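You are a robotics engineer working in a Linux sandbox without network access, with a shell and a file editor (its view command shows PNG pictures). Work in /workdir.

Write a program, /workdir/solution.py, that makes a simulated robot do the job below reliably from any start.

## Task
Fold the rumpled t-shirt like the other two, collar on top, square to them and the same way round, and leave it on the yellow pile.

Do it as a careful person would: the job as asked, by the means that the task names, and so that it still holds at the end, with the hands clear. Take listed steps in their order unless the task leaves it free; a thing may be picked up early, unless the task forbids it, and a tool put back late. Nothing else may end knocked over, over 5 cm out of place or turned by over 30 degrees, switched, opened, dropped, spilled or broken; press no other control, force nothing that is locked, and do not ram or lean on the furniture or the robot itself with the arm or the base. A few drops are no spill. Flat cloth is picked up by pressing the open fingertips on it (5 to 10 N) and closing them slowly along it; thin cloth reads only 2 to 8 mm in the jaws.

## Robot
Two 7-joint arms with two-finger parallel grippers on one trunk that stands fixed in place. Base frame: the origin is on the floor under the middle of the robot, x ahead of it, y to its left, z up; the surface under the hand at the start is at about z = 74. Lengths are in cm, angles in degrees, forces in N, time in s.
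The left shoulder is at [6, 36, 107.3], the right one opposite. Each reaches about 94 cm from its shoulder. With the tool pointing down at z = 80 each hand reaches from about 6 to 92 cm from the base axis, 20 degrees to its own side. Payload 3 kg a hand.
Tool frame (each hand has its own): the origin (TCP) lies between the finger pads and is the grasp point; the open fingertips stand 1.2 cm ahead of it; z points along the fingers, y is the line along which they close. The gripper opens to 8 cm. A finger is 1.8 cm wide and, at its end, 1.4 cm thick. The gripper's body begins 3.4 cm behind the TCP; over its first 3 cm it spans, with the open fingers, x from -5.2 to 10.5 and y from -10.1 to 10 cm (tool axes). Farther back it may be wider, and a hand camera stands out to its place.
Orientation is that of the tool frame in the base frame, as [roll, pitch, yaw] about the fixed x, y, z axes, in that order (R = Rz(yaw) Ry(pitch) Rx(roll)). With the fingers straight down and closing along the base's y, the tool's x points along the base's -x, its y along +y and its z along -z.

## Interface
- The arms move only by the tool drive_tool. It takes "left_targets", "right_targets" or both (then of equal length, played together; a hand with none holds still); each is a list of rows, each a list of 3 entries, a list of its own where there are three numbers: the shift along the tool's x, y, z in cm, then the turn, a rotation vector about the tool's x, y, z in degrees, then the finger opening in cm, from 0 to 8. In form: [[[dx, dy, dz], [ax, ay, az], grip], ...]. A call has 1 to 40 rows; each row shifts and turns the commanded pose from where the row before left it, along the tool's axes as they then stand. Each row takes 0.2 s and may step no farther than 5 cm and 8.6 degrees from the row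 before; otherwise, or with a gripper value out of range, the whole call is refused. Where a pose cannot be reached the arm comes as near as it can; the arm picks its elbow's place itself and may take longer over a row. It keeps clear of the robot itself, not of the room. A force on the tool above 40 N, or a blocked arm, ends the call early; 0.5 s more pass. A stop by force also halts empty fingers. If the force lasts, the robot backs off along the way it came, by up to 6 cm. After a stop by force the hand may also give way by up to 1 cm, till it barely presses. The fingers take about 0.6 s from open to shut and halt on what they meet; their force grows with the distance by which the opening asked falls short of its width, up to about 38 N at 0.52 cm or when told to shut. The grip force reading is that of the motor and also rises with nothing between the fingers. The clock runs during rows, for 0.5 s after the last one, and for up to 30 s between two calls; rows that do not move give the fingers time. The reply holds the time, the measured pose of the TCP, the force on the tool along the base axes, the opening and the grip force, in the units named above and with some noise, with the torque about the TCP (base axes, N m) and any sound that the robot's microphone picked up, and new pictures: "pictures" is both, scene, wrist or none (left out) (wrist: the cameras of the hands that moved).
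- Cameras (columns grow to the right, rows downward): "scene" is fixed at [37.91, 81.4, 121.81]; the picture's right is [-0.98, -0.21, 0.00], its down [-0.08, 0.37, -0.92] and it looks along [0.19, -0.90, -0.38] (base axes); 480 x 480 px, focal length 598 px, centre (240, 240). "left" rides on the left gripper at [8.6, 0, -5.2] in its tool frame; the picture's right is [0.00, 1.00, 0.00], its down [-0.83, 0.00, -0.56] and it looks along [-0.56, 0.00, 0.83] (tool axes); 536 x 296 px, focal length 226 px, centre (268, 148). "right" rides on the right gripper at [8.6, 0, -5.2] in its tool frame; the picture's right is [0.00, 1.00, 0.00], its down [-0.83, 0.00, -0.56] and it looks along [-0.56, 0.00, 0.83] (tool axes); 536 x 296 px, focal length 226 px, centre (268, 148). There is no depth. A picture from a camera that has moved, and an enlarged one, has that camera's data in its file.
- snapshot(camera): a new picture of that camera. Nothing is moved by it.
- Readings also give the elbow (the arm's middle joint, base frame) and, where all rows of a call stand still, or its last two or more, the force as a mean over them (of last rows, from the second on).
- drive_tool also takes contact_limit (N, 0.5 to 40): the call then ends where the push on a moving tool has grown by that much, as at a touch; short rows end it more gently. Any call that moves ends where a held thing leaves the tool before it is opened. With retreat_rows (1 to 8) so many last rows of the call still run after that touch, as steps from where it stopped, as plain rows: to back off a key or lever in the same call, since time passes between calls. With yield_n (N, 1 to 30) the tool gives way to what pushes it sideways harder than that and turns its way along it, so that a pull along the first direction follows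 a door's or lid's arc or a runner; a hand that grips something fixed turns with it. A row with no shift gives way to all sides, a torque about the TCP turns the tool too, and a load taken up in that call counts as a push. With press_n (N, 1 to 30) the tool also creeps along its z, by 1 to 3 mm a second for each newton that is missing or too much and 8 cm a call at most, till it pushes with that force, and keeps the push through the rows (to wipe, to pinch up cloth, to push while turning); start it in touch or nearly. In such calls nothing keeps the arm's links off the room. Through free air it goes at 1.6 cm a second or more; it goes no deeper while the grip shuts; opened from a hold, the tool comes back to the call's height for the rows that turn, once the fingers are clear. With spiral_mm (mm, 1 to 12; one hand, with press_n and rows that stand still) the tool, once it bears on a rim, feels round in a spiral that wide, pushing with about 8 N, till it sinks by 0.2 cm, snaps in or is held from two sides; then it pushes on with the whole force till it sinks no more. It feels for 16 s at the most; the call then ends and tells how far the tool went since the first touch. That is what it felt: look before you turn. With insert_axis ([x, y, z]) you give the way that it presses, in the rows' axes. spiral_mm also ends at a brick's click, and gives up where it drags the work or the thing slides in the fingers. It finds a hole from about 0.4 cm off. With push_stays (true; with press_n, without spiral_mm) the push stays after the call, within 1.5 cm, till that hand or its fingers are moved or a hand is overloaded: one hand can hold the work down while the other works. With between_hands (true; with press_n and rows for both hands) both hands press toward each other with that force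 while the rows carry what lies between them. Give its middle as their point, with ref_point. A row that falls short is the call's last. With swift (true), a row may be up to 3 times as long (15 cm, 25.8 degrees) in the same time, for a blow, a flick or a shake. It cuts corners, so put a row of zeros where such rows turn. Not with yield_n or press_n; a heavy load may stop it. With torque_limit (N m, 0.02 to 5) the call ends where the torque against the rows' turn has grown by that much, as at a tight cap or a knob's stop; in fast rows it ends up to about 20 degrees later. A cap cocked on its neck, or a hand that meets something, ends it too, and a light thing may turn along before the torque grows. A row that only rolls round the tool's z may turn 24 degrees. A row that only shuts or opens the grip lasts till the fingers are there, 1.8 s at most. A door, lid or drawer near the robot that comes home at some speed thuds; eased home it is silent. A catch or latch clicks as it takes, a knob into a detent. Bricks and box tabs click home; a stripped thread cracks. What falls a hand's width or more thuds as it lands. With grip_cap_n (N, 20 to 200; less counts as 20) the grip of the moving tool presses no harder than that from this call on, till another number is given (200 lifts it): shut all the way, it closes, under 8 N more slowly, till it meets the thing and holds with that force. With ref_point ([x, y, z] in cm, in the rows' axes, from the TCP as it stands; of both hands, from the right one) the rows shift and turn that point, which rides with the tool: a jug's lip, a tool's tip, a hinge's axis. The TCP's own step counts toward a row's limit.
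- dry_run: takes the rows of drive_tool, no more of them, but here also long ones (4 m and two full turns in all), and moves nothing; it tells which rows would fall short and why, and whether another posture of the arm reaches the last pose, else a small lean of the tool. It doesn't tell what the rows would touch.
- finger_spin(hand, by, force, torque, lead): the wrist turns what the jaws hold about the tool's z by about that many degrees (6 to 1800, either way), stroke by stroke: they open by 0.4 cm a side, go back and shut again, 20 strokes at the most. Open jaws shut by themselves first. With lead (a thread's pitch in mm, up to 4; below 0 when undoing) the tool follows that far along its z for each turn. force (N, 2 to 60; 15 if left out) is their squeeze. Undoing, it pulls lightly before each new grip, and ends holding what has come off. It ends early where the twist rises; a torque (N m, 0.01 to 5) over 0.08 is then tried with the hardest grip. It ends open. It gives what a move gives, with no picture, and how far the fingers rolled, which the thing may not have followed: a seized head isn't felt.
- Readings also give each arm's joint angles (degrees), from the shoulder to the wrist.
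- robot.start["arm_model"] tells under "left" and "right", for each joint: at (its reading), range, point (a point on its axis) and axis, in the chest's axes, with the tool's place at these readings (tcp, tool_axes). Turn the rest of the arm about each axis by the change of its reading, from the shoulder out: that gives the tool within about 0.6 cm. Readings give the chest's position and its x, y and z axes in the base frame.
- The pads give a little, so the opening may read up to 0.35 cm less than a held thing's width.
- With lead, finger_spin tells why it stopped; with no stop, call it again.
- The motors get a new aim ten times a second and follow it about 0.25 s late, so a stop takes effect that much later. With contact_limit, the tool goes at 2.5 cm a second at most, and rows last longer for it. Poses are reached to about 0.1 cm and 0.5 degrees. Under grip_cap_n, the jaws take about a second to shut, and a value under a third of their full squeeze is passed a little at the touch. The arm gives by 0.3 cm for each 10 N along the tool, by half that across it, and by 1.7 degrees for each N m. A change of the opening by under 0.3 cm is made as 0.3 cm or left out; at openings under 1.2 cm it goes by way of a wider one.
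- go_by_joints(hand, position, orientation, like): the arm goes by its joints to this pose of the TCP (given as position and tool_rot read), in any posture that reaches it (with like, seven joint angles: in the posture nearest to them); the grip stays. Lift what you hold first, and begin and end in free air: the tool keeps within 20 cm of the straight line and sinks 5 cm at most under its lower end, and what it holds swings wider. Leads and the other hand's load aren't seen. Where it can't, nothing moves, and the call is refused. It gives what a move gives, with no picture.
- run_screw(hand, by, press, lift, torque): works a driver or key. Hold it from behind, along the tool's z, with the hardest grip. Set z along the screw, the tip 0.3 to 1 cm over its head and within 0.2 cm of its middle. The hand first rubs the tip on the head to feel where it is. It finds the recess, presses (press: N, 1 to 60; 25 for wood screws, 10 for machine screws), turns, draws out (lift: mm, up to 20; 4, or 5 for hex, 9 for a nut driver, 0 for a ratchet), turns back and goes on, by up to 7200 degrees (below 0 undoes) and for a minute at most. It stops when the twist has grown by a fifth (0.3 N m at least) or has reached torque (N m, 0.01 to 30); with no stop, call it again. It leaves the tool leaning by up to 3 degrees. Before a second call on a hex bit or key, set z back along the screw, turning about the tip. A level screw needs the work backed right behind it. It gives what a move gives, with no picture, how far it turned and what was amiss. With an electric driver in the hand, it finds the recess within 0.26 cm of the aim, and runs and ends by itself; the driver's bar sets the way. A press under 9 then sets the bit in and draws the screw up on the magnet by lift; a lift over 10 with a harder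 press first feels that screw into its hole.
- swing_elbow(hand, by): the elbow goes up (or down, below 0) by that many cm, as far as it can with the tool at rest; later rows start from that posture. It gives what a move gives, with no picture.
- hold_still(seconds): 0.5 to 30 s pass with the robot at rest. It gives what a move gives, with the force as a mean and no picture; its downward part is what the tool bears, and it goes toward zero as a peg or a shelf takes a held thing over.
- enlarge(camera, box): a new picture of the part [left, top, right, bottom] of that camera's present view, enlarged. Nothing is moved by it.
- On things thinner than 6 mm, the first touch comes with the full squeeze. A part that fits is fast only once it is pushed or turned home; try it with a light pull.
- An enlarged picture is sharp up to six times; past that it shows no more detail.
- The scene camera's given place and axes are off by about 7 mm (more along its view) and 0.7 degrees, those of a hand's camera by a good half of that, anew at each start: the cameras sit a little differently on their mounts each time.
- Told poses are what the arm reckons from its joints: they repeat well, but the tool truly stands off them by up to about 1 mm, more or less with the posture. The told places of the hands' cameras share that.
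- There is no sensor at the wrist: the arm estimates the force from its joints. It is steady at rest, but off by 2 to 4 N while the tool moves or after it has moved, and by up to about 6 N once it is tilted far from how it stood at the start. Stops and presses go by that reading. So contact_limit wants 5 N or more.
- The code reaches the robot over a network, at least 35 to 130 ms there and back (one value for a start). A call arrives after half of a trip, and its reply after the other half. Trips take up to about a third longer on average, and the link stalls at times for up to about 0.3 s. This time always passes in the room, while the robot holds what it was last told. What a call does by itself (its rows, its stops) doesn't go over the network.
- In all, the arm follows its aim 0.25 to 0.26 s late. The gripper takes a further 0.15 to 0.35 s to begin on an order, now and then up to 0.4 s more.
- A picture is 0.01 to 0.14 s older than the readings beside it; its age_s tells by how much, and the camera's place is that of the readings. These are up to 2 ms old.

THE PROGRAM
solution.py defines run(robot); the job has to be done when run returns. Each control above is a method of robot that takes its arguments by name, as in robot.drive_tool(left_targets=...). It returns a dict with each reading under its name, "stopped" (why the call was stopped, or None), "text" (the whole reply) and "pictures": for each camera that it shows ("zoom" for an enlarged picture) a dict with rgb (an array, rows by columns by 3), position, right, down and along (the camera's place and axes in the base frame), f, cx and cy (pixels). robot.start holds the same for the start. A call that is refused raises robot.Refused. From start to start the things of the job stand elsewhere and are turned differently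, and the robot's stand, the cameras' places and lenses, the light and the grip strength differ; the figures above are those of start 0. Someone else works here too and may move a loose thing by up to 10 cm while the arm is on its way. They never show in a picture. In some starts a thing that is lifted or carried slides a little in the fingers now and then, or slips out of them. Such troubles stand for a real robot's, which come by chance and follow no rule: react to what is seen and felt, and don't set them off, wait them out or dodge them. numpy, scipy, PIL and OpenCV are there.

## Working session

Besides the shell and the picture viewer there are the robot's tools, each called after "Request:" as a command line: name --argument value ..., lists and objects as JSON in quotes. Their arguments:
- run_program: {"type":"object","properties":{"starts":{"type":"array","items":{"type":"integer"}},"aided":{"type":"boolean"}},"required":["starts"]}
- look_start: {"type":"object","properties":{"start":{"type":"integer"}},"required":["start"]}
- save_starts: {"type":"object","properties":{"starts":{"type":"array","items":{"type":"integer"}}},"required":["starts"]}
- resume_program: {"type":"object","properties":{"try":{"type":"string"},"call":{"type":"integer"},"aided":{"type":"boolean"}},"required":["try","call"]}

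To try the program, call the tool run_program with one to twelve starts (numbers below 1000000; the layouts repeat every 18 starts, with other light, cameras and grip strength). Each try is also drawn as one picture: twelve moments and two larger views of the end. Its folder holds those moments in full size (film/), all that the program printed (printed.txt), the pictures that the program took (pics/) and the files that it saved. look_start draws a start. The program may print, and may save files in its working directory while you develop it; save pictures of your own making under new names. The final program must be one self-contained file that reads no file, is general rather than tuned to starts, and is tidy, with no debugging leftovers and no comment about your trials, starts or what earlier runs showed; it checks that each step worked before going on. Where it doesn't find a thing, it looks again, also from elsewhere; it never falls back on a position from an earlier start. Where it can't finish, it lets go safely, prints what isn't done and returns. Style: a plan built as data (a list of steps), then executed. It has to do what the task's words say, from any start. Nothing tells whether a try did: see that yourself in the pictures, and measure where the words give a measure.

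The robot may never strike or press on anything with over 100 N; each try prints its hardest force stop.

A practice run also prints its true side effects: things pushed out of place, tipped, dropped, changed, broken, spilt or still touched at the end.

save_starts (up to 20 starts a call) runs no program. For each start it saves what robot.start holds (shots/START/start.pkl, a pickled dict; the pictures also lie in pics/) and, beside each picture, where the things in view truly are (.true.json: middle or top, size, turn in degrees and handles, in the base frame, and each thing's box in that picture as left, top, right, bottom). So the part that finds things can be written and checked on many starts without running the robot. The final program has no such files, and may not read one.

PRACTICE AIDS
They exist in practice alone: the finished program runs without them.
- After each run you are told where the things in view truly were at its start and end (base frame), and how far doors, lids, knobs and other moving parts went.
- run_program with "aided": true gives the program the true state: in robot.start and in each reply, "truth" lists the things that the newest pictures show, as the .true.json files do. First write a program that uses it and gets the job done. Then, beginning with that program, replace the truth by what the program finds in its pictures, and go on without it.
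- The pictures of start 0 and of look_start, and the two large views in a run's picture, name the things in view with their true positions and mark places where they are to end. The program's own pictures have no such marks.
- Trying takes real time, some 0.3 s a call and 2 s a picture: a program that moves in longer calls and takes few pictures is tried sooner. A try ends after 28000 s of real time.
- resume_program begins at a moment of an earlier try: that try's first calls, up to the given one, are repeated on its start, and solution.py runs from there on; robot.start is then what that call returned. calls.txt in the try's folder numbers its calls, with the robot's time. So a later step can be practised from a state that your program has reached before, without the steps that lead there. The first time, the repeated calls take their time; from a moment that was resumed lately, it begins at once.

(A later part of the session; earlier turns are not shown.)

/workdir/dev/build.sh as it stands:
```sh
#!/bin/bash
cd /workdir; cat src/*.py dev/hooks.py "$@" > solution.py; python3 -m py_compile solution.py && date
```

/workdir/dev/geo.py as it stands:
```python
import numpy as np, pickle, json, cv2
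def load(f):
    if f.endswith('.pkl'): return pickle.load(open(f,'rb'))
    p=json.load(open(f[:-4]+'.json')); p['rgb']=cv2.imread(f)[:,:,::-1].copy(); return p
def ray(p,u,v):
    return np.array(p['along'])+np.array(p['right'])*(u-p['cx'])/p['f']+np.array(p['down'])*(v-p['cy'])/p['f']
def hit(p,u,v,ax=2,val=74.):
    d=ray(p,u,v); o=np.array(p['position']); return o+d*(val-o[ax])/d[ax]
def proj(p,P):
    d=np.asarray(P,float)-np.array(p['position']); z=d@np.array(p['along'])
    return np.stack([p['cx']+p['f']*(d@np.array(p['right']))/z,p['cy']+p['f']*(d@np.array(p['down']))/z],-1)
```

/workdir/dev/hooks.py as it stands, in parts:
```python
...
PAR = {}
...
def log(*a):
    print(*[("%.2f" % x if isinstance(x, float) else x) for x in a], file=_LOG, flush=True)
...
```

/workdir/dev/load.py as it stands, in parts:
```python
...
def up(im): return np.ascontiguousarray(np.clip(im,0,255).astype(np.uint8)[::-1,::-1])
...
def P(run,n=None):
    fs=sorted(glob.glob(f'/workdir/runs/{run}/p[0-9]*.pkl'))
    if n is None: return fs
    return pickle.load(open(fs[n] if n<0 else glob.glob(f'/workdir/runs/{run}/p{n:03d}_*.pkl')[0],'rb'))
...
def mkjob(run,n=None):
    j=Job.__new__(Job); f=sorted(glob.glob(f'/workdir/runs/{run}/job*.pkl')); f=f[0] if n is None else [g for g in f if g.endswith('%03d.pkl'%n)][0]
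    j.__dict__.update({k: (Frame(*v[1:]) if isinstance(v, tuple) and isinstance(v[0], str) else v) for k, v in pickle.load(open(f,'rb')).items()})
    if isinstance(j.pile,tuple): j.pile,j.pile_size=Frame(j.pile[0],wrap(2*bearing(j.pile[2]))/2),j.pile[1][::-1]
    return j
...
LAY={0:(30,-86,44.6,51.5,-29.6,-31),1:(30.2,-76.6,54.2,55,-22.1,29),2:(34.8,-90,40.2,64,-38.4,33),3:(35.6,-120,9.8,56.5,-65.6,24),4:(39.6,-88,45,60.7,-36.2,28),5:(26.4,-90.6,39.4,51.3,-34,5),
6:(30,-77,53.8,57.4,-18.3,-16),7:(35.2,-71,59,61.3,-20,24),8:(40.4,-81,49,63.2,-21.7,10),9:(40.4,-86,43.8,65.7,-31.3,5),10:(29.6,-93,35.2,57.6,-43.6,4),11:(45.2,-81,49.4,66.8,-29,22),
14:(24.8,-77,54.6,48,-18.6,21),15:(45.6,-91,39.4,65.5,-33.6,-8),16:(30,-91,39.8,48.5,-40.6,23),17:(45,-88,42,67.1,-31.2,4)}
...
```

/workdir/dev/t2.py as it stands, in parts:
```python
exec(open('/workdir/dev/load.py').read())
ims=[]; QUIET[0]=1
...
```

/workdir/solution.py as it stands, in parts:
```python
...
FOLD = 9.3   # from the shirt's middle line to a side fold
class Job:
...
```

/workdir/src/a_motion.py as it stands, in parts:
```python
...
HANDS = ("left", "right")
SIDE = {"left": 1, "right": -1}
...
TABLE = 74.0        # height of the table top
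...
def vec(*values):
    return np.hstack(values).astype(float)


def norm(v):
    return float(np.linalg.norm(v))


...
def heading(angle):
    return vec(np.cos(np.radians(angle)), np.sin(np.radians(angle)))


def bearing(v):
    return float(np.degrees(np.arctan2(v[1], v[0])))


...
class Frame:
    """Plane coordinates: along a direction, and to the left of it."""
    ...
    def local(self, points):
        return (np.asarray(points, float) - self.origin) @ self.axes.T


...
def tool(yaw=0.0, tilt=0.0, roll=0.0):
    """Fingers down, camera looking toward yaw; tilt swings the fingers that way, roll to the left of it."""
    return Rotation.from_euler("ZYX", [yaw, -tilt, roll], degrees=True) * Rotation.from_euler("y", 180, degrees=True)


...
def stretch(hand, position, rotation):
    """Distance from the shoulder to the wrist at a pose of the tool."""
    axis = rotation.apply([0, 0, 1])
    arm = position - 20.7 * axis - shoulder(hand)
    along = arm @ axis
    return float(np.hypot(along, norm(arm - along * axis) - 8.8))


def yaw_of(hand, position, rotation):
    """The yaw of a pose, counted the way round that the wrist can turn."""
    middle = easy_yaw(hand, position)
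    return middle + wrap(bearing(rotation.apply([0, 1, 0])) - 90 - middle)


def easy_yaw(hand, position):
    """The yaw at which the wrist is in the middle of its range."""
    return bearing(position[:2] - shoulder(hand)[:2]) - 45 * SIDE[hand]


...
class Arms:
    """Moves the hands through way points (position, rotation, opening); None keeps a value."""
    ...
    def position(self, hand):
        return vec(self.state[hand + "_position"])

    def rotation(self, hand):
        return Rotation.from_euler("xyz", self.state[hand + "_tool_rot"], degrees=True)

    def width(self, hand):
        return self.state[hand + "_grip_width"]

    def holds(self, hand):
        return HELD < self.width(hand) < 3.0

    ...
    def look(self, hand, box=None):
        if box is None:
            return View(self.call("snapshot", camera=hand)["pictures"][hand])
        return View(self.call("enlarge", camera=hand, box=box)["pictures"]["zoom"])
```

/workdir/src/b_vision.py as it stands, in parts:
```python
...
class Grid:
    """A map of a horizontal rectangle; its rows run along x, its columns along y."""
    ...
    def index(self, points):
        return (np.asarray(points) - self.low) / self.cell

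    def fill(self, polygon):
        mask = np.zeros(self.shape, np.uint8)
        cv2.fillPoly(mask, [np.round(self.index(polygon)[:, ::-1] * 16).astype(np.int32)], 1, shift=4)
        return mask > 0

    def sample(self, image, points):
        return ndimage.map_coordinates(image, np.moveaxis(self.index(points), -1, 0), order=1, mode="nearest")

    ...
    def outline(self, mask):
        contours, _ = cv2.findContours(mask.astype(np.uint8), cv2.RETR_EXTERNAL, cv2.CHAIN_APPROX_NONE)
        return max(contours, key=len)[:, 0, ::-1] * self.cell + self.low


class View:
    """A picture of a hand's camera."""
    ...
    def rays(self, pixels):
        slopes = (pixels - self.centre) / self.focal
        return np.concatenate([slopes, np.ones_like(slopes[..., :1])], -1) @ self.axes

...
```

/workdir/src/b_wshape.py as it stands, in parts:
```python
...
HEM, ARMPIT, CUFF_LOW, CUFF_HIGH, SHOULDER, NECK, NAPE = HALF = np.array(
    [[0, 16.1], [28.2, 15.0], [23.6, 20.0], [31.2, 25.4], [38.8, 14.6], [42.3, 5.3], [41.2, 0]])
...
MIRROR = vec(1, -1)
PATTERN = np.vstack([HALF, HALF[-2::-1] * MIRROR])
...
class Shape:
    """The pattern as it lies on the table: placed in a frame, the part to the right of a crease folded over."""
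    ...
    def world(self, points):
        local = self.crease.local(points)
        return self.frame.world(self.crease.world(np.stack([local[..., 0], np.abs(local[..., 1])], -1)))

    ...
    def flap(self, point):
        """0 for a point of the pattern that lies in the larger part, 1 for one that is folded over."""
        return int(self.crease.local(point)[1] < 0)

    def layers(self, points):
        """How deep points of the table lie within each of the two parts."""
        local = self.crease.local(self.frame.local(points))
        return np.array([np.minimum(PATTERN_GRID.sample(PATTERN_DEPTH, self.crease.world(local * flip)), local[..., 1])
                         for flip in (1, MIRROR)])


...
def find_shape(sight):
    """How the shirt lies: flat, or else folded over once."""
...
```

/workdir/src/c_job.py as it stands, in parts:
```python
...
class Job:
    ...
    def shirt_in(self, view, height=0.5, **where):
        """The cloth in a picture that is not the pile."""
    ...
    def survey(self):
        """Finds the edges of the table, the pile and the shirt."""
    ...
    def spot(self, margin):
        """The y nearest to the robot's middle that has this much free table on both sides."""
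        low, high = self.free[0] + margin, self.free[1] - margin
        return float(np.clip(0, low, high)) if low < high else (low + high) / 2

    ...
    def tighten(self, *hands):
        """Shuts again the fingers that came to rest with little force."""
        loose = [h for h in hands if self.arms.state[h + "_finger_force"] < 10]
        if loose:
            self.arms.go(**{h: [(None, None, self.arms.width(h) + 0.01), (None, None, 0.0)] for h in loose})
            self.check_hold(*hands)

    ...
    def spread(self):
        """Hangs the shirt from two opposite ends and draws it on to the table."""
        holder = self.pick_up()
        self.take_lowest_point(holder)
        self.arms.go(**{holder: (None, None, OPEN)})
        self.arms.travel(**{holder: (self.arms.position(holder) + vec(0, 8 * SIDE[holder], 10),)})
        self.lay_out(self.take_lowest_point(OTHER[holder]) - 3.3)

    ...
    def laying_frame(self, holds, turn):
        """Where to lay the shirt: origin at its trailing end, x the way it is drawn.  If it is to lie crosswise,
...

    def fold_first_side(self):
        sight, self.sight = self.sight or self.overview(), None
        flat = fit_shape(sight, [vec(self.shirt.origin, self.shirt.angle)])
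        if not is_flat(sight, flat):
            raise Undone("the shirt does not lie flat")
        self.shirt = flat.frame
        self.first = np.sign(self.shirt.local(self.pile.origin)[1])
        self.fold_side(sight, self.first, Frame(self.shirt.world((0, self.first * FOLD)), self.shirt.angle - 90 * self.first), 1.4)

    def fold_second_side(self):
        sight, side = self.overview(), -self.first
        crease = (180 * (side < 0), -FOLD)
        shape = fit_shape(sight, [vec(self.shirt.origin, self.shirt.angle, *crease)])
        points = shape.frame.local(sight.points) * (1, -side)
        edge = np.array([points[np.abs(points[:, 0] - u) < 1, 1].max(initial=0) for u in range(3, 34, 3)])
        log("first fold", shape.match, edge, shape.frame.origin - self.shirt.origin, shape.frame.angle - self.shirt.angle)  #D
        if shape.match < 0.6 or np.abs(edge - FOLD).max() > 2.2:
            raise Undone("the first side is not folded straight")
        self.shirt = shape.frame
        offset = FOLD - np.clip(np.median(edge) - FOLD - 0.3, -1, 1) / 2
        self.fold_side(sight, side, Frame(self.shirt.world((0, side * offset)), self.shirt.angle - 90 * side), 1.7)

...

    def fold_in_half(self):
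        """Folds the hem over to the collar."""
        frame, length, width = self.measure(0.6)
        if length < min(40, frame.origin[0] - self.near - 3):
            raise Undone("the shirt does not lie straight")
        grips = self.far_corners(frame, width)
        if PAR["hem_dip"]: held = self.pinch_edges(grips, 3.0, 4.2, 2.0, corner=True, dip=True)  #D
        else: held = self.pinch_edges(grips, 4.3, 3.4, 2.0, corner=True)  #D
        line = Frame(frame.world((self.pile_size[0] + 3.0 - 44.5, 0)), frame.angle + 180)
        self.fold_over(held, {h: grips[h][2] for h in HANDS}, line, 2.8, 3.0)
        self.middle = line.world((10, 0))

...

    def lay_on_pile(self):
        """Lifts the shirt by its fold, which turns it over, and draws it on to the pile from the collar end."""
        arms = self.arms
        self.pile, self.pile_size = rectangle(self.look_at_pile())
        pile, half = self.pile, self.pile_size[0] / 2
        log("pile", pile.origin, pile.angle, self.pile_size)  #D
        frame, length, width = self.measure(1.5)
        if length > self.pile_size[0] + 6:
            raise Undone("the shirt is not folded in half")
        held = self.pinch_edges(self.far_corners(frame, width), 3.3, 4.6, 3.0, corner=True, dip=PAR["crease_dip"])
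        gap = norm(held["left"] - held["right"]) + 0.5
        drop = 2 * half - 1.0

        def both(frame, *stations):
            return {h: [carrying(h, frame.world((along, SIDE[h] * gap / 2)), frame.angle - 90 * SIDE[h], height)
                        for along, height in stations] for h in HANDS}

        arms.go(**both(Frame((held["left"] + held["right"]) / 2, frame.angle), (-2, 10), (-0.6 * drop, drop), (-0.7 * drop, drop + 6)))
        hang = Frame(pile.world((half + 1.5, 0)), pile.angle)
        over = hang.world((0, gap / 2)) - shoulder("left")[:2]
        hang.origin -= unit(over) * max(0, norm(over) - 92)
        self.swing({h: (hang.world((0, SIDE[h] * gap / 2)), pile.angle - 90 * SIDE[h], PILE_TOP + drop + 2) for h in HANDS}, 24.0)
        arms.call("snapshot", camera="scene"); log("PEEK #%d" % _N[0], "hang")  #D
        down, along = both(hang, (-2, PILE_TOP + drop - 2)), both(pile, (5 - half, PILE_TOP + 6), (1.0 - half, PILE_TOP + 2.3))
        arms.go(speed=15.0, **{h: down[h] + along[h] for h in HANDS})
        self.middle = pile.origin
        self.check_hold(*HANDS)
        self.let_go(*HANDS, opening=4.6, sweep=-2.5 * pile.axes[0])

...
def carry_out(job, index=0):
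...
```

View /workdir/view/m.png

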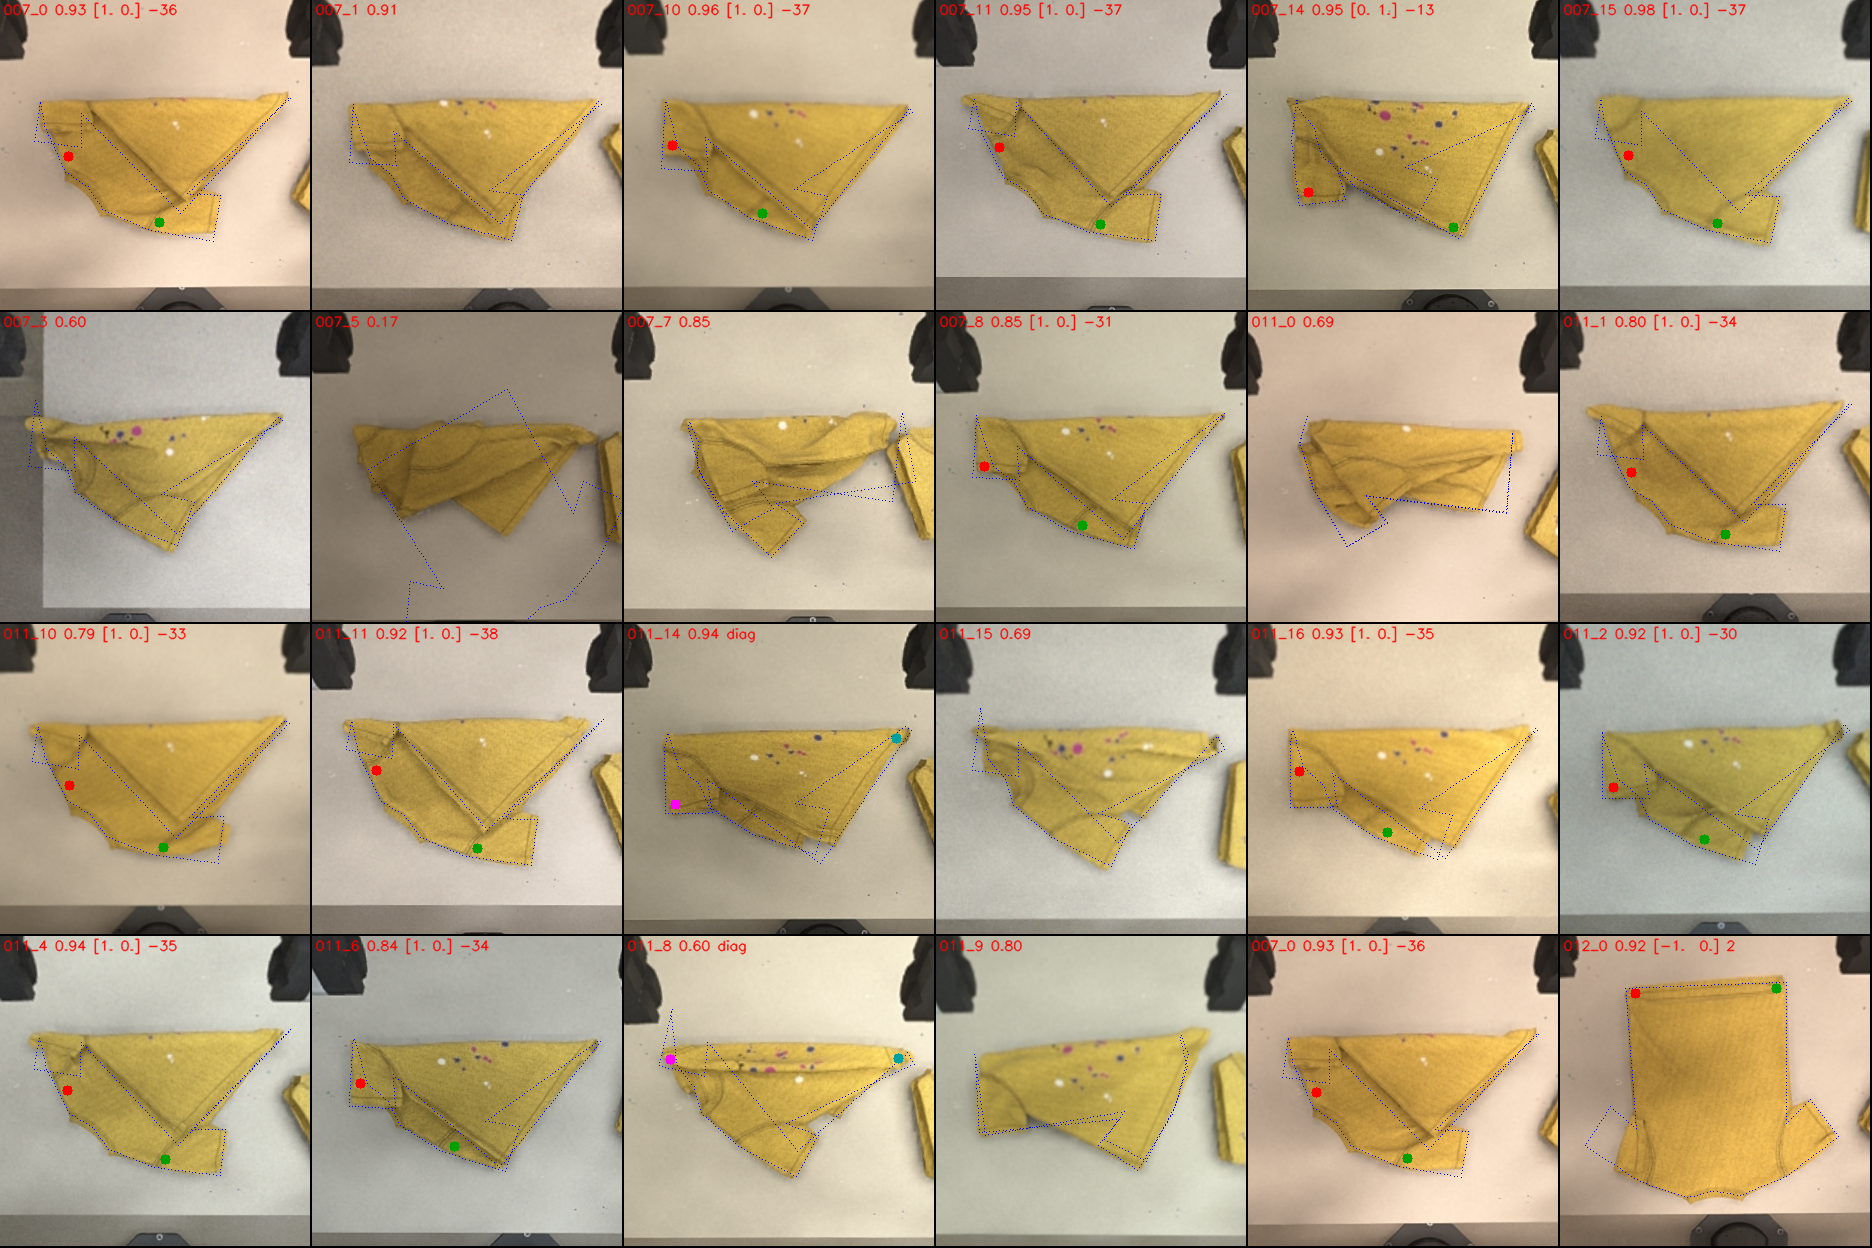

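```bash
cd /workdir && cat > dev/mock.py <<'EOF'
# offline smoke test: ideal kinematics, painted scene.  usage: mock.py LAYOUT [parity]
exec(open('/workdir/dev/load.py').read())
def note(*a): pass
def save(*a): pass
PAR.update(until=999,hem_dip=True,crease_dip=True)
L=LAY[int(sys.argv[1])]; parity=len(sys.argv)<3; QUIET[0]=int(os.environ.get('Q',0))
SC={}
def disc(c,r): return np.array([c+r*heading(a)*(1+.15*np.sin(a/20)) for a in range(0,360,15)])
def rect(f,u0,u1,w): return f.world([[u0,w],[u1,w],[u1,-w],[u0,-w]])
PILE=Frame(L[3:5],L[5]); SC['polys']=[disc(vec(L[0]+22,L[4]+38),11)]; SC['spots']=[]; SC['top']=[]
class Robot:
    class Refused(Exception): pass
    def __init__(s):
        s.p={'left':vec(59,31,107),'right':vec(61,-21,110)}; s.r={h:tool() for h in HANDS}; s.w={h:8. for h in HANDS}; s.t=0; s.start=s.reply(); s.worst=0
    def reply(s,stopped=None,pics={}):
        d={'clock':s.t,'stopped':stopped,'text':'','pictures':pics}
        for h in HANDS: d.update({h+'_position':list(s.p[h]),h+'_tool_rot':list(s.r[h].as_euler('xyz',degrees=True)),h+'_grip_width':max(s.w[h],.3),h+'_finger_force':30,h+'_force':[0,0,0]})
        return d
    def drive_tool(s,left_targets=None,right_targets=None,swift=False,contact_limit=None,**k):
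        T={h:t for h,t in zip(HANDS,(left_targets,right_targets)) if t}; s.t+=.5; over={}
        for i in range(len(next(iter(T.values())))):
            s.t+=.2
            for h in T:
                sh,tu,g=T[h][i]; m=3 if swift else 1
                assert norm(sh)<=5*m and norm(tu)<=8.6*m and 0<=g<=8,(sh,tu,g)
                s.p[h]=s.p[h]+s.r[h].apply(sh); s.r[h]=s.r[h]*Rotation.from_rotvec(tu,degrees=True); s.w[h]=g
                st=stretch(h,s.p[h],s.r[h]); yw=abs(yaw_of(h,s.p[h],s.r[h])-easy_yaw(h,s.p[h]))
                if st>72 or yw>160: over[h]=max(over.get(h,(0,)),(round(st,1),round(yw),tuple(s.p[h].round())))
                top=s.p[h]-s.r[h].apply([0,0,29])
                if top[2]>134 and top[0]>L[0]+38: over['shelf']=top
                if contact_limit and s.p[h][2]<TABLE+1.7: s.p[h][2]=TABLE+1.7; return s.reply('touch')
            if norm(s.p['left']-s.p['right'])<12: over['near']=norm(s.p['left']-s.p['right'])
        if over: print('   OVER',[f.name for f in traceback.extract_stack()[3:-1]],over)
        return s.reply()
    def hold_still(s,seconds): s.t+=seconds; return s.reply()
    def snapshot(s,camera):
        if camera=='scene': return s.reply()
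        r=s.r[camera]; pic=dict(position=s.p[camera]+r.apply([8.6,0,-5.2]),right=r.apply([0,1,0]),down=r.apply([-.83,0,-.56]),along=r.apply([-.56,0,.83]),f=226,cx=268,cy=148,rgb=np.zeros((296,536,3)))
        v=View(pic); rays=v.rays(np.stack(np.meshgrid(np.arange(536),np.arange(296)),-1).astype(float)); G=Grid((-20,-150),(140,120),.15)
        def at(z): return v.origin[:2]+rays[...,:2]*((z-v.origin[2])/np.minimum(rays[...,2:],-1e-3))
        q=at(TABLE); im=np.where(((q[...,0]>L[0])&(q[...,1]>L[1])&(q[...,1]<L[2]))[...,None],200.,90.)*np.ones(3)
        for z,polys,col in ((.5,SC['polys'],(220,180,60)),(.5,SC['spots'],(230,230,230)),(2,[rect(PILE,-10.9,10.9,9.1)],(220,180,60)),(4,[rect(PILE,-10.9,10.9,9.1)]+SC['top'],(220,180,60))):
            if polys: a=G.sample(np.any([G.fill(p) for p in polys],0).astype(np.float32),at(TABLE+z))[...,None]; im=im*(1-a)+a*np.array(col)
        pic['rgb']=im.astype(np.uint8); return s.reply(pics={camera:pic})
import traceback
def wrapm(name,before=None,after=None):
    f=getattr(Job,name)
    def g(self,*a,**k):
        if before: before(self,*a,**k)
        r=f(self,*a,**k)
        if after: after(self,*a,**k)
        return r
    setattr(Job,name,g)
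    for i,s in enumerate(PLAN): PLAN[i]=tuple(g if x is f else x for x in s)
def hanging_length(*a): return 48.
def put(shape,face):
    SC['shape']=shape; SC['face']=face
    G=Grid((0,-100),(110,90),.2); SC['polys']=[G.outline(shape.layers(G.xy).max(0)>0)]
    SC['spots']=[disc(shape.frame.world(p),1) for p in ((22,2),(18,-3),(25,-4))] if face else []
def low(j,holder): SC['polys']=[disc(vec(max(j.near+13,46),j.spot(17)+4*SIDE[holder]),7)]
def diag(j,*a):
    sh=Shape(vec(0,0,0,228,-3.5)); a,b=sh.world(HEM*MIRROR),sh.world(CUFF_HIGH); ang=-90-bearing(a-b)
    sh=Shape(vec(0,0,ang,228,-3.5)); a=sh.world(HEM*MIRROR); o=vec(min(j.near+36,78),j.middle[1]-25)-a
    put(Shape(vec(o,ang,228,-3.5)),False); SC['face0']=not parity
def laid(j,holds,turn):
    f=j.laying_frame(holds,turn); up=holds.up; ang=f.angle-bearing(up); face=SC.pop('face0',SC['face'])
    right=(holds.sideways[1]>0)==face     # left hand on the wearer's right
    mirror=np.sign(heading(turn*np.copysign(90,holds.turn)+90)@f.axes[1])
    if up[0]: face=(right==(mirror>0))==(up[0]>0); o=f.world((0,0)) if up[0]>0 else f.world((42.3,0))
    else: ang=f.angle+90*holds.sideways[0]; o=f.world((25.4,0))
    put(Shape(vec(o,ang)),face)
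def fold1(j): put(Shape(vec(SC['shape'].frame.origin,SC['shape'].frame.angle,180*(j.first>0),-FOLD)),False)
def fold2(j): SC['polys']=[rect(SC['shape'].frame,0,42,9.3)]
def half(j): SC['polys']=[rect(SC['shape'].frame,20,43,9.3)]
def onpile(j): SC['polys']=[]; SC['top']=[rect(PILE,-11,11,9.3)]
wrapm('take_lowest_point',low); wrapm('lay_out',None,diag); wrapm('lay',None,laid); wrapm('fold_first_side',None,fold1); wrapm('fold_second_side',None,fold2); wrapm('fold_in_half',None,half); wrapm('lay_on_pile',None,onpile)
SETBACKS=1
R=Robot(); carry_out(Job(R)); print('sim time %.0f'%R.t)
EOF
time python3 dev/mock.py 0
```

```text
STEP find the shirt and the pile #0 0
survey 30.00 -86.60 45.00 [ 51.8 -29.7] -30.96 [22.5 18.7] [51.5  8.3] (np.float64(-15.89411906663282), np.float64(45.000000000002416)) bench [74.  10.1]
STEP spread the shirt #0 1.10
SHOW #0 pick
length 48.00
LOW #0
length 48.00
LOW #0
STEP lay it flat, face down #0 36.70
SHOW #0 38.80
shape 1.00 crease 131.95 -3.42 angle 143.12 up None
diagonal {'left': (array([65., 33.]), -109.77303373729295), 'right': (array([ 66. , -13.5]), 89.01955434013523)}
SHOW #0 54.70
shape 1.00 crease 132.09 -3.42 angle 142.91 up None
diagonal {'left': (array([65.1, 34.1]), -109.98504669498998), 'right': (array([ 66. , -12.4]), 89.47395757891552)}
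SHOW #0 70.60
shape 1.00 crease 132.09 -3.42 angle 142.91 up None
diagonal {'left': (array([65.1, 34.1]), -109.98504669498998), 'right': (array([ 66. , -12.4]), 89.47395757891552)}
SHOW #0 86.50
shape 1.00 crease 132.09 -3.42 angle 142.91 up None
diagonal {'left': (array([65.1, 34.1]), -109.98504669498998), 'right': (array([ 66. , -12.4]), 89.47395757891552)}
SHOW #0 102.40
shape 1.00 crease 132.09 -3.42 angle 142.91 up None
diagonal {'left': (array([65.1, 34.1]), -109.98504669498998), 'right': (array([ 66. , -12.4]), 89.47395757891552)}
SHOW #0 118.30
shape 1.00 crease 132.09 -3.42 angle 142.91 up None
diagonal {'left': (array([65.1, 34.1]), -109.98504669498998), 'right': (array([ 66. , -12.4]), 89.47395757891552)}
SHOW #0 134.20
shape 1.00 crease 132.09 -3.42 angle 142.91 up None
diagonal {'left': (array([65.1, 34.1]), -109.98504669498998), 'right': (array([ 66. , -12.4]), 89.47395757891552)}
SETBACK #0 Undone('the shirt does not lie flat')
STEP spread the shirt #0 152.30
SHOW #0 pick
length 48.00
LOW #0
length 48.00
LOW #0
STEP lay it flat, face down #0 188.30
SHOW #0 190.40
shape 1.00 crease 131.95 -3.42 angle 143.12 up None
diagonal {'left': (array([65., 33.]), -109.77303373729295), 'right': (array([ 66. , -13.5]), 89.01955434013523)}
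SHOW #0 206.30
shape 1.00 crease 132.09 -3.42 angle 142.91 up None
diagonal {'left': (array([65.1, 34.1]), -109.98504669498998), 'right': (array([ 66. , -12.4]), 89.47395757891552)}
SHOW #0 222.20
shape 1.00 crease 132.09 -3.42 angle 142.91 up None
diagonal {'left': (array([65.1, 34.1]), -109.98504669498998), 'right': (array([ 66. , -12.4]), 89.47395757891552)}
SHOW #0 238.10
shape 1.00 crease 132.09 -3.42 angle 142.91 up None
diagonal {'left': (array([65.1, 34.1]), -109.98504669498998), 'right': (array([ 66. , -12.4]), 89.47395757891552)}
SHOW #0 254.00
shape 1.00 crease 132.09 -3.42 angle 142.91 up None
diagonal {'left': (array([65.1, 34.1]), -109.98504669498998), 'right': (array([ 66. , -12.4]), 89.47395757891552)}
SHOW #0 269.90
shape 1.00 crease 132.09 -3.42 angle 142.91 up None
diagonal {'left': (array([65.1, 34.1]), -109.98504669498998), 'right': (array([ 66. , -12.4]), 89.47395757891552)}
SHOW #0 285.80
shape 1.00 crease 132.09 -3.42 angle 142.91 up None
diagonal {'left': (array([65.1, 34.1]), -109.98504669498998), 'right': (array([ 66. , -12.4]), 89.47395757891552)}
SETBACK #0 Undone('the shirt does not lie flat')
Not done: lay it flat, face down, fold one side in, fold the other side in, fold it in half, lay it on the pile, check how it lies (the shirt does not lie flat).
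sim time 304
real	0m21.172s
user	0m20.470s
sys	0m0.853s
```

```bash
cd /workdir && cat > /tmp/a.py <<'EOF'
exec(open('/workdir/dev/load.py').read())
j=mkjob('011_start4'); s=j.shirt_in(View(P('011_start4',33))); sh=find_shape(s); print(sh.frame.origin,sh.frame.angle,sh.crease.angle,sh.crease.local((22,0)),s.points.mean(0),j.near)
EOF
python3 /tmp/a.py
```

```text
[ 65.3 -13.9] 45.653394769123956 46.00365594831525 [-0.  -4.6] [64.7  2.1] 39.999999999999915
```

```bash
cd /workdir && python3 - <<'EOF'
p='dev/mock.py'; s=open(p).read()
a=s.index("    sh=Shape(vec(0,0,0,228"); b=s.index("def laid")
s=s[:a]+"    put(Shape(vec(min(j.near+36,78)-10.7,j.middle[1]-14,45.6,46,-4.6)),False); SC['face0']=not parity\n"+s[b:]
open(p,'w').write(s)
EOF
cat > /tmp/a.py <<'EOF'
exec(open('/workdir/dev/load.py').read())
j=mkjob('011_start4'); s=j.shirt_in(View(P('011_start4',33))); sh=find_shape(s); print(sh.world(PATTERN)); print([sh.flap(p) for p in PATTERN]); print(Shape(vec(65.3,-13.9,45.6,46,4.6)).world(PATTERN))
EOF
python3 /tmp/a.py
```

```text
[[ 53.8  -2.7]
 [ 74.3  16.7]
 [ 67.5  16.9]
 [ 68.9  26.1]
 [ 68.9  23.6]
 [ 60.1  19.1]
 [ 57.3  14.5]
 [ 53.   11.3]
 [ 49.3   2.1]
 [ 47.6 -11. ]
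 [ 56.9 -12.2]
 [ 56.8  -5.4]
 [ 76.8 -25.2]]
[0, 0, 0, 0, 1, 1, 1, 1, 1, 1, 1, 1, 0]
[[ 53.8  -2.6]
 [ 74.3  16.7]
 [ 67.5  17. ]
 [ 69.   26.2]
 [ 68.9  23.7]
 [ 60.1  19.2]
 [ 57.3  14.5]
 [ 52.9  11.3]
 [ 49.2   2.1]
 [ 47.6 -11. ]
 [ 56.8 -12.1]
 [ 56.8  -5.3]
 [ 76.8 -25.2]]
```

```bash
cd /workdir && sed -i 's/45.6,46,-4.6/45.6,46,4.6/' dev/mock.py && time python3 dev/mock.py 0
```

```text
STEP find the shirt and the pile #0 0
survey 30.00 -86.60 45.00 [ 51.8 -29.7] -30.96 [22.5 18.7] [51.5  8.3] (np.float64(-15.89411906663282), np.float64(45.000000000002416)) bench [74.  10.1]
STEP spread the shirt #0 1.10
SHOW #0 pick
length 48.00
LOW #0
length 48.00
LOW #0
STEP lay it flat, face down #0 36.70
SHOW #0 38.80
shape 1.00 crease 45.95 -4.53 angle 45.67 up None
lay [1. 0.] {'left': array([39.1,  8.6]), 'right': array([ 36.2, -15.2])} {'left': array([54.7, 27.8]), 'right': array([40.8,  8.3])} {'left': -132.41944306211565, 'right': 47.58055693788437} turn -35.47 to [36.  10.1] 0
PEEK #0 hang
SHOW #0 55.50
print 0.00
shape 1.00 crease 0 80.00 angle -0.03 up False
lay [ 0. -1.] {'left': array([  2. , -14.7]), 'right': array([ 30.8, -22.3])} {'left': array([38. , -4.6]), 'right': array([ 66.8, -12.2])} {'left': -0.03432690133908675, 'right': 179.96567309866091} turn 75.18 to [22.6 30.4] 0
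PEEK #0 hang
SHOW #0 73.40
print 0.00
shape 1.00 crease 0 80.00 angle -90.04 up False
lay [1. 0.] {'left': array([ 36.2, -15.2]), 'right': array([36.2, 15.2])} {'left': array([32.8, -5.8]), 'right': array([63.2, -5.8])} {'left': -0.03851436485495558, 'right': 179.96148563514507} turn 89.96 to [36.  10.1] 0
PEEK #0 hang
SHOW #0 90.30
print 13.80
shape 1.00 crease 0 80.00 angle 0.05 up True
lay [-1.  0.] {'left': array([ 1.2, 14.1]), 'right': array([  1.2, -14.1])} {'left': array([37.2, 24.2]), 'right': array([37.2, -4. ])} {'left': -89.94694670213758, 'right': 90.05305329786242} turn 0.05 to [31.7 10.1] 0
PEEK #0 left
PEEK #0 right
edge shift [array([-0.1, -0. ]), array([-0.2, -0. ])]
PEEK #0 hang
SHOW #0 107.50
print 0.00
shape 1.00 crease 0 80.00 angle -179.97 up False
flat? [100. 100. 100.] [70.8 72.8]
STEP fold one side in #0 107.50
flat? [100. 100. 100.] [70.8 72.8]
fold side 1.00 {'right': (array([72.2, -6. ]), array([-0.,  1.]), np.float64(180.0290245822552)), 'left': (array([ 43.5, -15. ]), array([-0.,  1.]), np.float64(0.029024582255203768))}
PEEK #0 right
PEEK #0 left
edge shift [array([ 0. , -0.1]), array([ 0. , -0.1])]
   OVER ['fold_first_side', 'fold_side', 'fold_over', 'let_go', 'move', 'call'] {'right': (72.7, 101, (np.float64(72.0), np.float64(7.0), np.float64(77.0)))}
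STEP fold the other side in #0 120.70
SHOW #0 123.60
first fold 1.00 [9. 9. 9. 9. 9. 9. 9. 9. 9. 9. 9.] [-0.  -0.1] -0.02
fold side -1.00 {'left': (array([72.2, 26.2]), array([ 0., -1.]), np.float64(-179.98649549427512)), 'right': (array([42.9, 35.4]), array([ 0., -1.]), np.float64(0.01350450572488171))}
PEEK #0 left
PEEK #0 right
edge shift [array([-0. ,  0.1]), array([0., 0.])]
STEP fold it in half #0 136.80
SHOW #0 139.90
measure 0.00 [41.8 18.6] width 18.50 sides [-0.  -0.1] [0.  0.1]
PEEK #0 left
PEEK #0 right
edge shift [array([0.2, 0.4]), array([ 0.2, -0.4])]
STEP lay it on the pile #0 153.50
PILE #0
pile [ 51.6 -29.6] -30.96 [22.2 18.5]
SHOW #0 157.50
measure 0.00 [22.4 18.2] width 18.20 sides [0. 0.] [0. 0.]
PEEK #0 left
PEEK #0 right
edge shift [array([0.7, 0.5]), array([ 0.7, -0.6])]
PEEK #0 hang
STEP check how it lies #0 175.90
PILE #0
SHOW #0 end [-11.1  -9.4] [11.2  9.5] [11.1  9.2]
PEEK #0 end
sim time 178
real	0m11.720s
user	0m11.145s
sys	0m0.686s
```

```bash
cd /workdir && grep -v TRUE runs/016_start0/log.txt | head -20; cat dev/f1.py; python3 - <<'EOF'
s=open('/workdir/dev/mock.py').read()
a=s.index("SC={}"); b=s.index("SETBACKS=1")
body=s[a:b].replace("PILE=Frame(L[3:5],L[5]); SC['polys']=[disc(vec(L[0]+22,L[4]+38),11)]; SC['spots']=[]; SC['top']=[]","SC['spots']=[]; SC['top']=[]").replace("SC['face0']=not parity","SC['face0']=PAR['face0']")
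open('/workdir/dev/ghost.py','w').write("# real arms 8 cm above the table, painted scene\n"+body+'''
LIFT=8.0
class Ghost(Robot):
    def __init__(s,real):
        s.real=real; s.w={h:8. for h in HANDS}; s.p={}; s.r={}; s.sync(real.start); s.start=s.reply()
    def sync(s,r):
        s.t=r['clock']
        for h in HANDS: s.p[h]=vec(r[h+'_position'])-vec(0,0,LIFT); s.r[h]=Rotation.from_euler('xyz',r[h+'_tool_rot'],degrees=True)
    def drive_tool(s,contact_limit=None,**k):
        if contact_limit:
            h='left' if 'left_targets' in k else 'right'
            k={h+'_targets':[[list(s.r[h].inv().apply([0,0,min(0,TABLE+1.7-s.p[h][2])])),[0,0,0],s.w[h]]]}
        r=s.real.drive_tool(**k); s.sync(r)
        for h in HANDS:
            if h+'_targets' in k: s.w[h]=k[h+'_targets'][-1][2]
        d=s.reply('touch' if contact_limit else r['stopped']); d['text']=r['text']
        if r['stopped'] or 'reach' in r['text']:
            log('   AT',[f.name for f in traceback.extract_stack() if f.name in dir(Job)],s.p['left'],s.p['right'])
            s.real.snapshot(camera='scene')
        return d
def run(robot):
    global L,PILE
    import random
    PAR.update(until=999,hem_dip=True,crease_dip=True,face0=PAR.get('face0',random.random()<.5))
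    job=Job(robot); job.survey(); PILE=job.pile; L=(job.near,job.right,job.left); SC['polys']=[disc(job.middle,11)]
    g=Ghost(robot); g.sync(job.arms.state); g.start=g.reply(); job.arms=Arms(g)
    globals()['SETBACKS']=3
    try: carry_out(job,1)
    except Exception: log(traceback.format_exc()); print('ERROR')
''')
EOF
dev/build.sh dev/ghost.py
```

```text
   !! #1 ['right hand out of reach, approached as far as the arm can: row 1 (row 1: the arm would meet the other arm; short by 3.9 cm and 0.0 degrees)']
SHOW #5 
0.93 [75.8 11.9] -176.79 crease 177.65 [0.  8.3]
holds [array([ 1.9, 14.1]), array([35. , 18.1])] {'left': (array([73.1, 25.8]), np.float64(-176.7863010428954)), 'right': (array([39.8, 28. ]), np.float64(3.2136989571046115))}
   touch #9 t 150.40 l [73.12, 25.93, 75.58] Fz0.9 w4.0 g0.0 r [39.75, 27.95, 75.68] Fz2.2 w4.0 g0.1
   hold #10 t 152.90 l [73.09, 25.93, 76.83] Fz0.3 w0.37 g6.2 r [39.7, 27.88, 76.89] Fz0.7 w0.4 g38.2
   hold #11 t 154.40 l [73.09, 25.94, 76.84] Fz0.4 w0.31 g37.6 r [39.71, 27.89, 76.91] Fz0.6 w0.4 g37.3
   hold #12 t 156.60 l [73.49, 19.0, 77.34] Fz0.0 w0.31 g38.1 r [40.71, 13.15, 77.44] Fz1.1 w0.4 g38.1
SHOW #16 
(array([55.1, 12.2]), array([18.2, 45. ]), array([1. , 0.1]))
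def side_fold(job, grid, mask, frame, side, bite, height):
    a = job.arms
    pts = frame.local(grid.xy[mask]) * (1, side)
    hem_u = np.percentile(pts[(pts[:,1] > 10) & (pts[:,0] < 8), 0], 1)
    sl = pts[pts[:,0] > 24]; tip = sl[np.argmax(sl[:,1])]
    holds = [vec(u, pts[np.abs(pts[:,0] - u) < 0.3, 1].max()) for u in (hem_u + 1.8, tip[0] - 0.3)]
    places = sorted([frame.world(p * (1, side)) for p in holds], key=lambda p: p[0])
    line = Frame(frame.world((0, side * FOLD)), frame.angle - 90 * side)
    far = PAR['far']; ang = (frame.angle + 90) % 180 - 90
    grips = {far: (places[1], line.axes[0], ang - 180 * SIDE[far]), OTHER[far]: (places[0], line.axes[0], ang)}
    log('holds', holds, grips)
    a.travel(**{h: (*job.grip_pose(h, g[0], g[2], 16), 4.0) for h, g in grips.items()})
    held = job.pinch_edges(grips, bite)
    zoom(job, *HANDS)
    job.fold_over({h: (held[h], grips[h][2]) for h in grips}, line, height)
def zoom(job, *hands):
    for h in hands: job.arms.look(h, [178, 116, 358, 296]); log("PEEK #%d" % _N[0], h)
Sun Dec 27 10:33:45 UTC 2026
```

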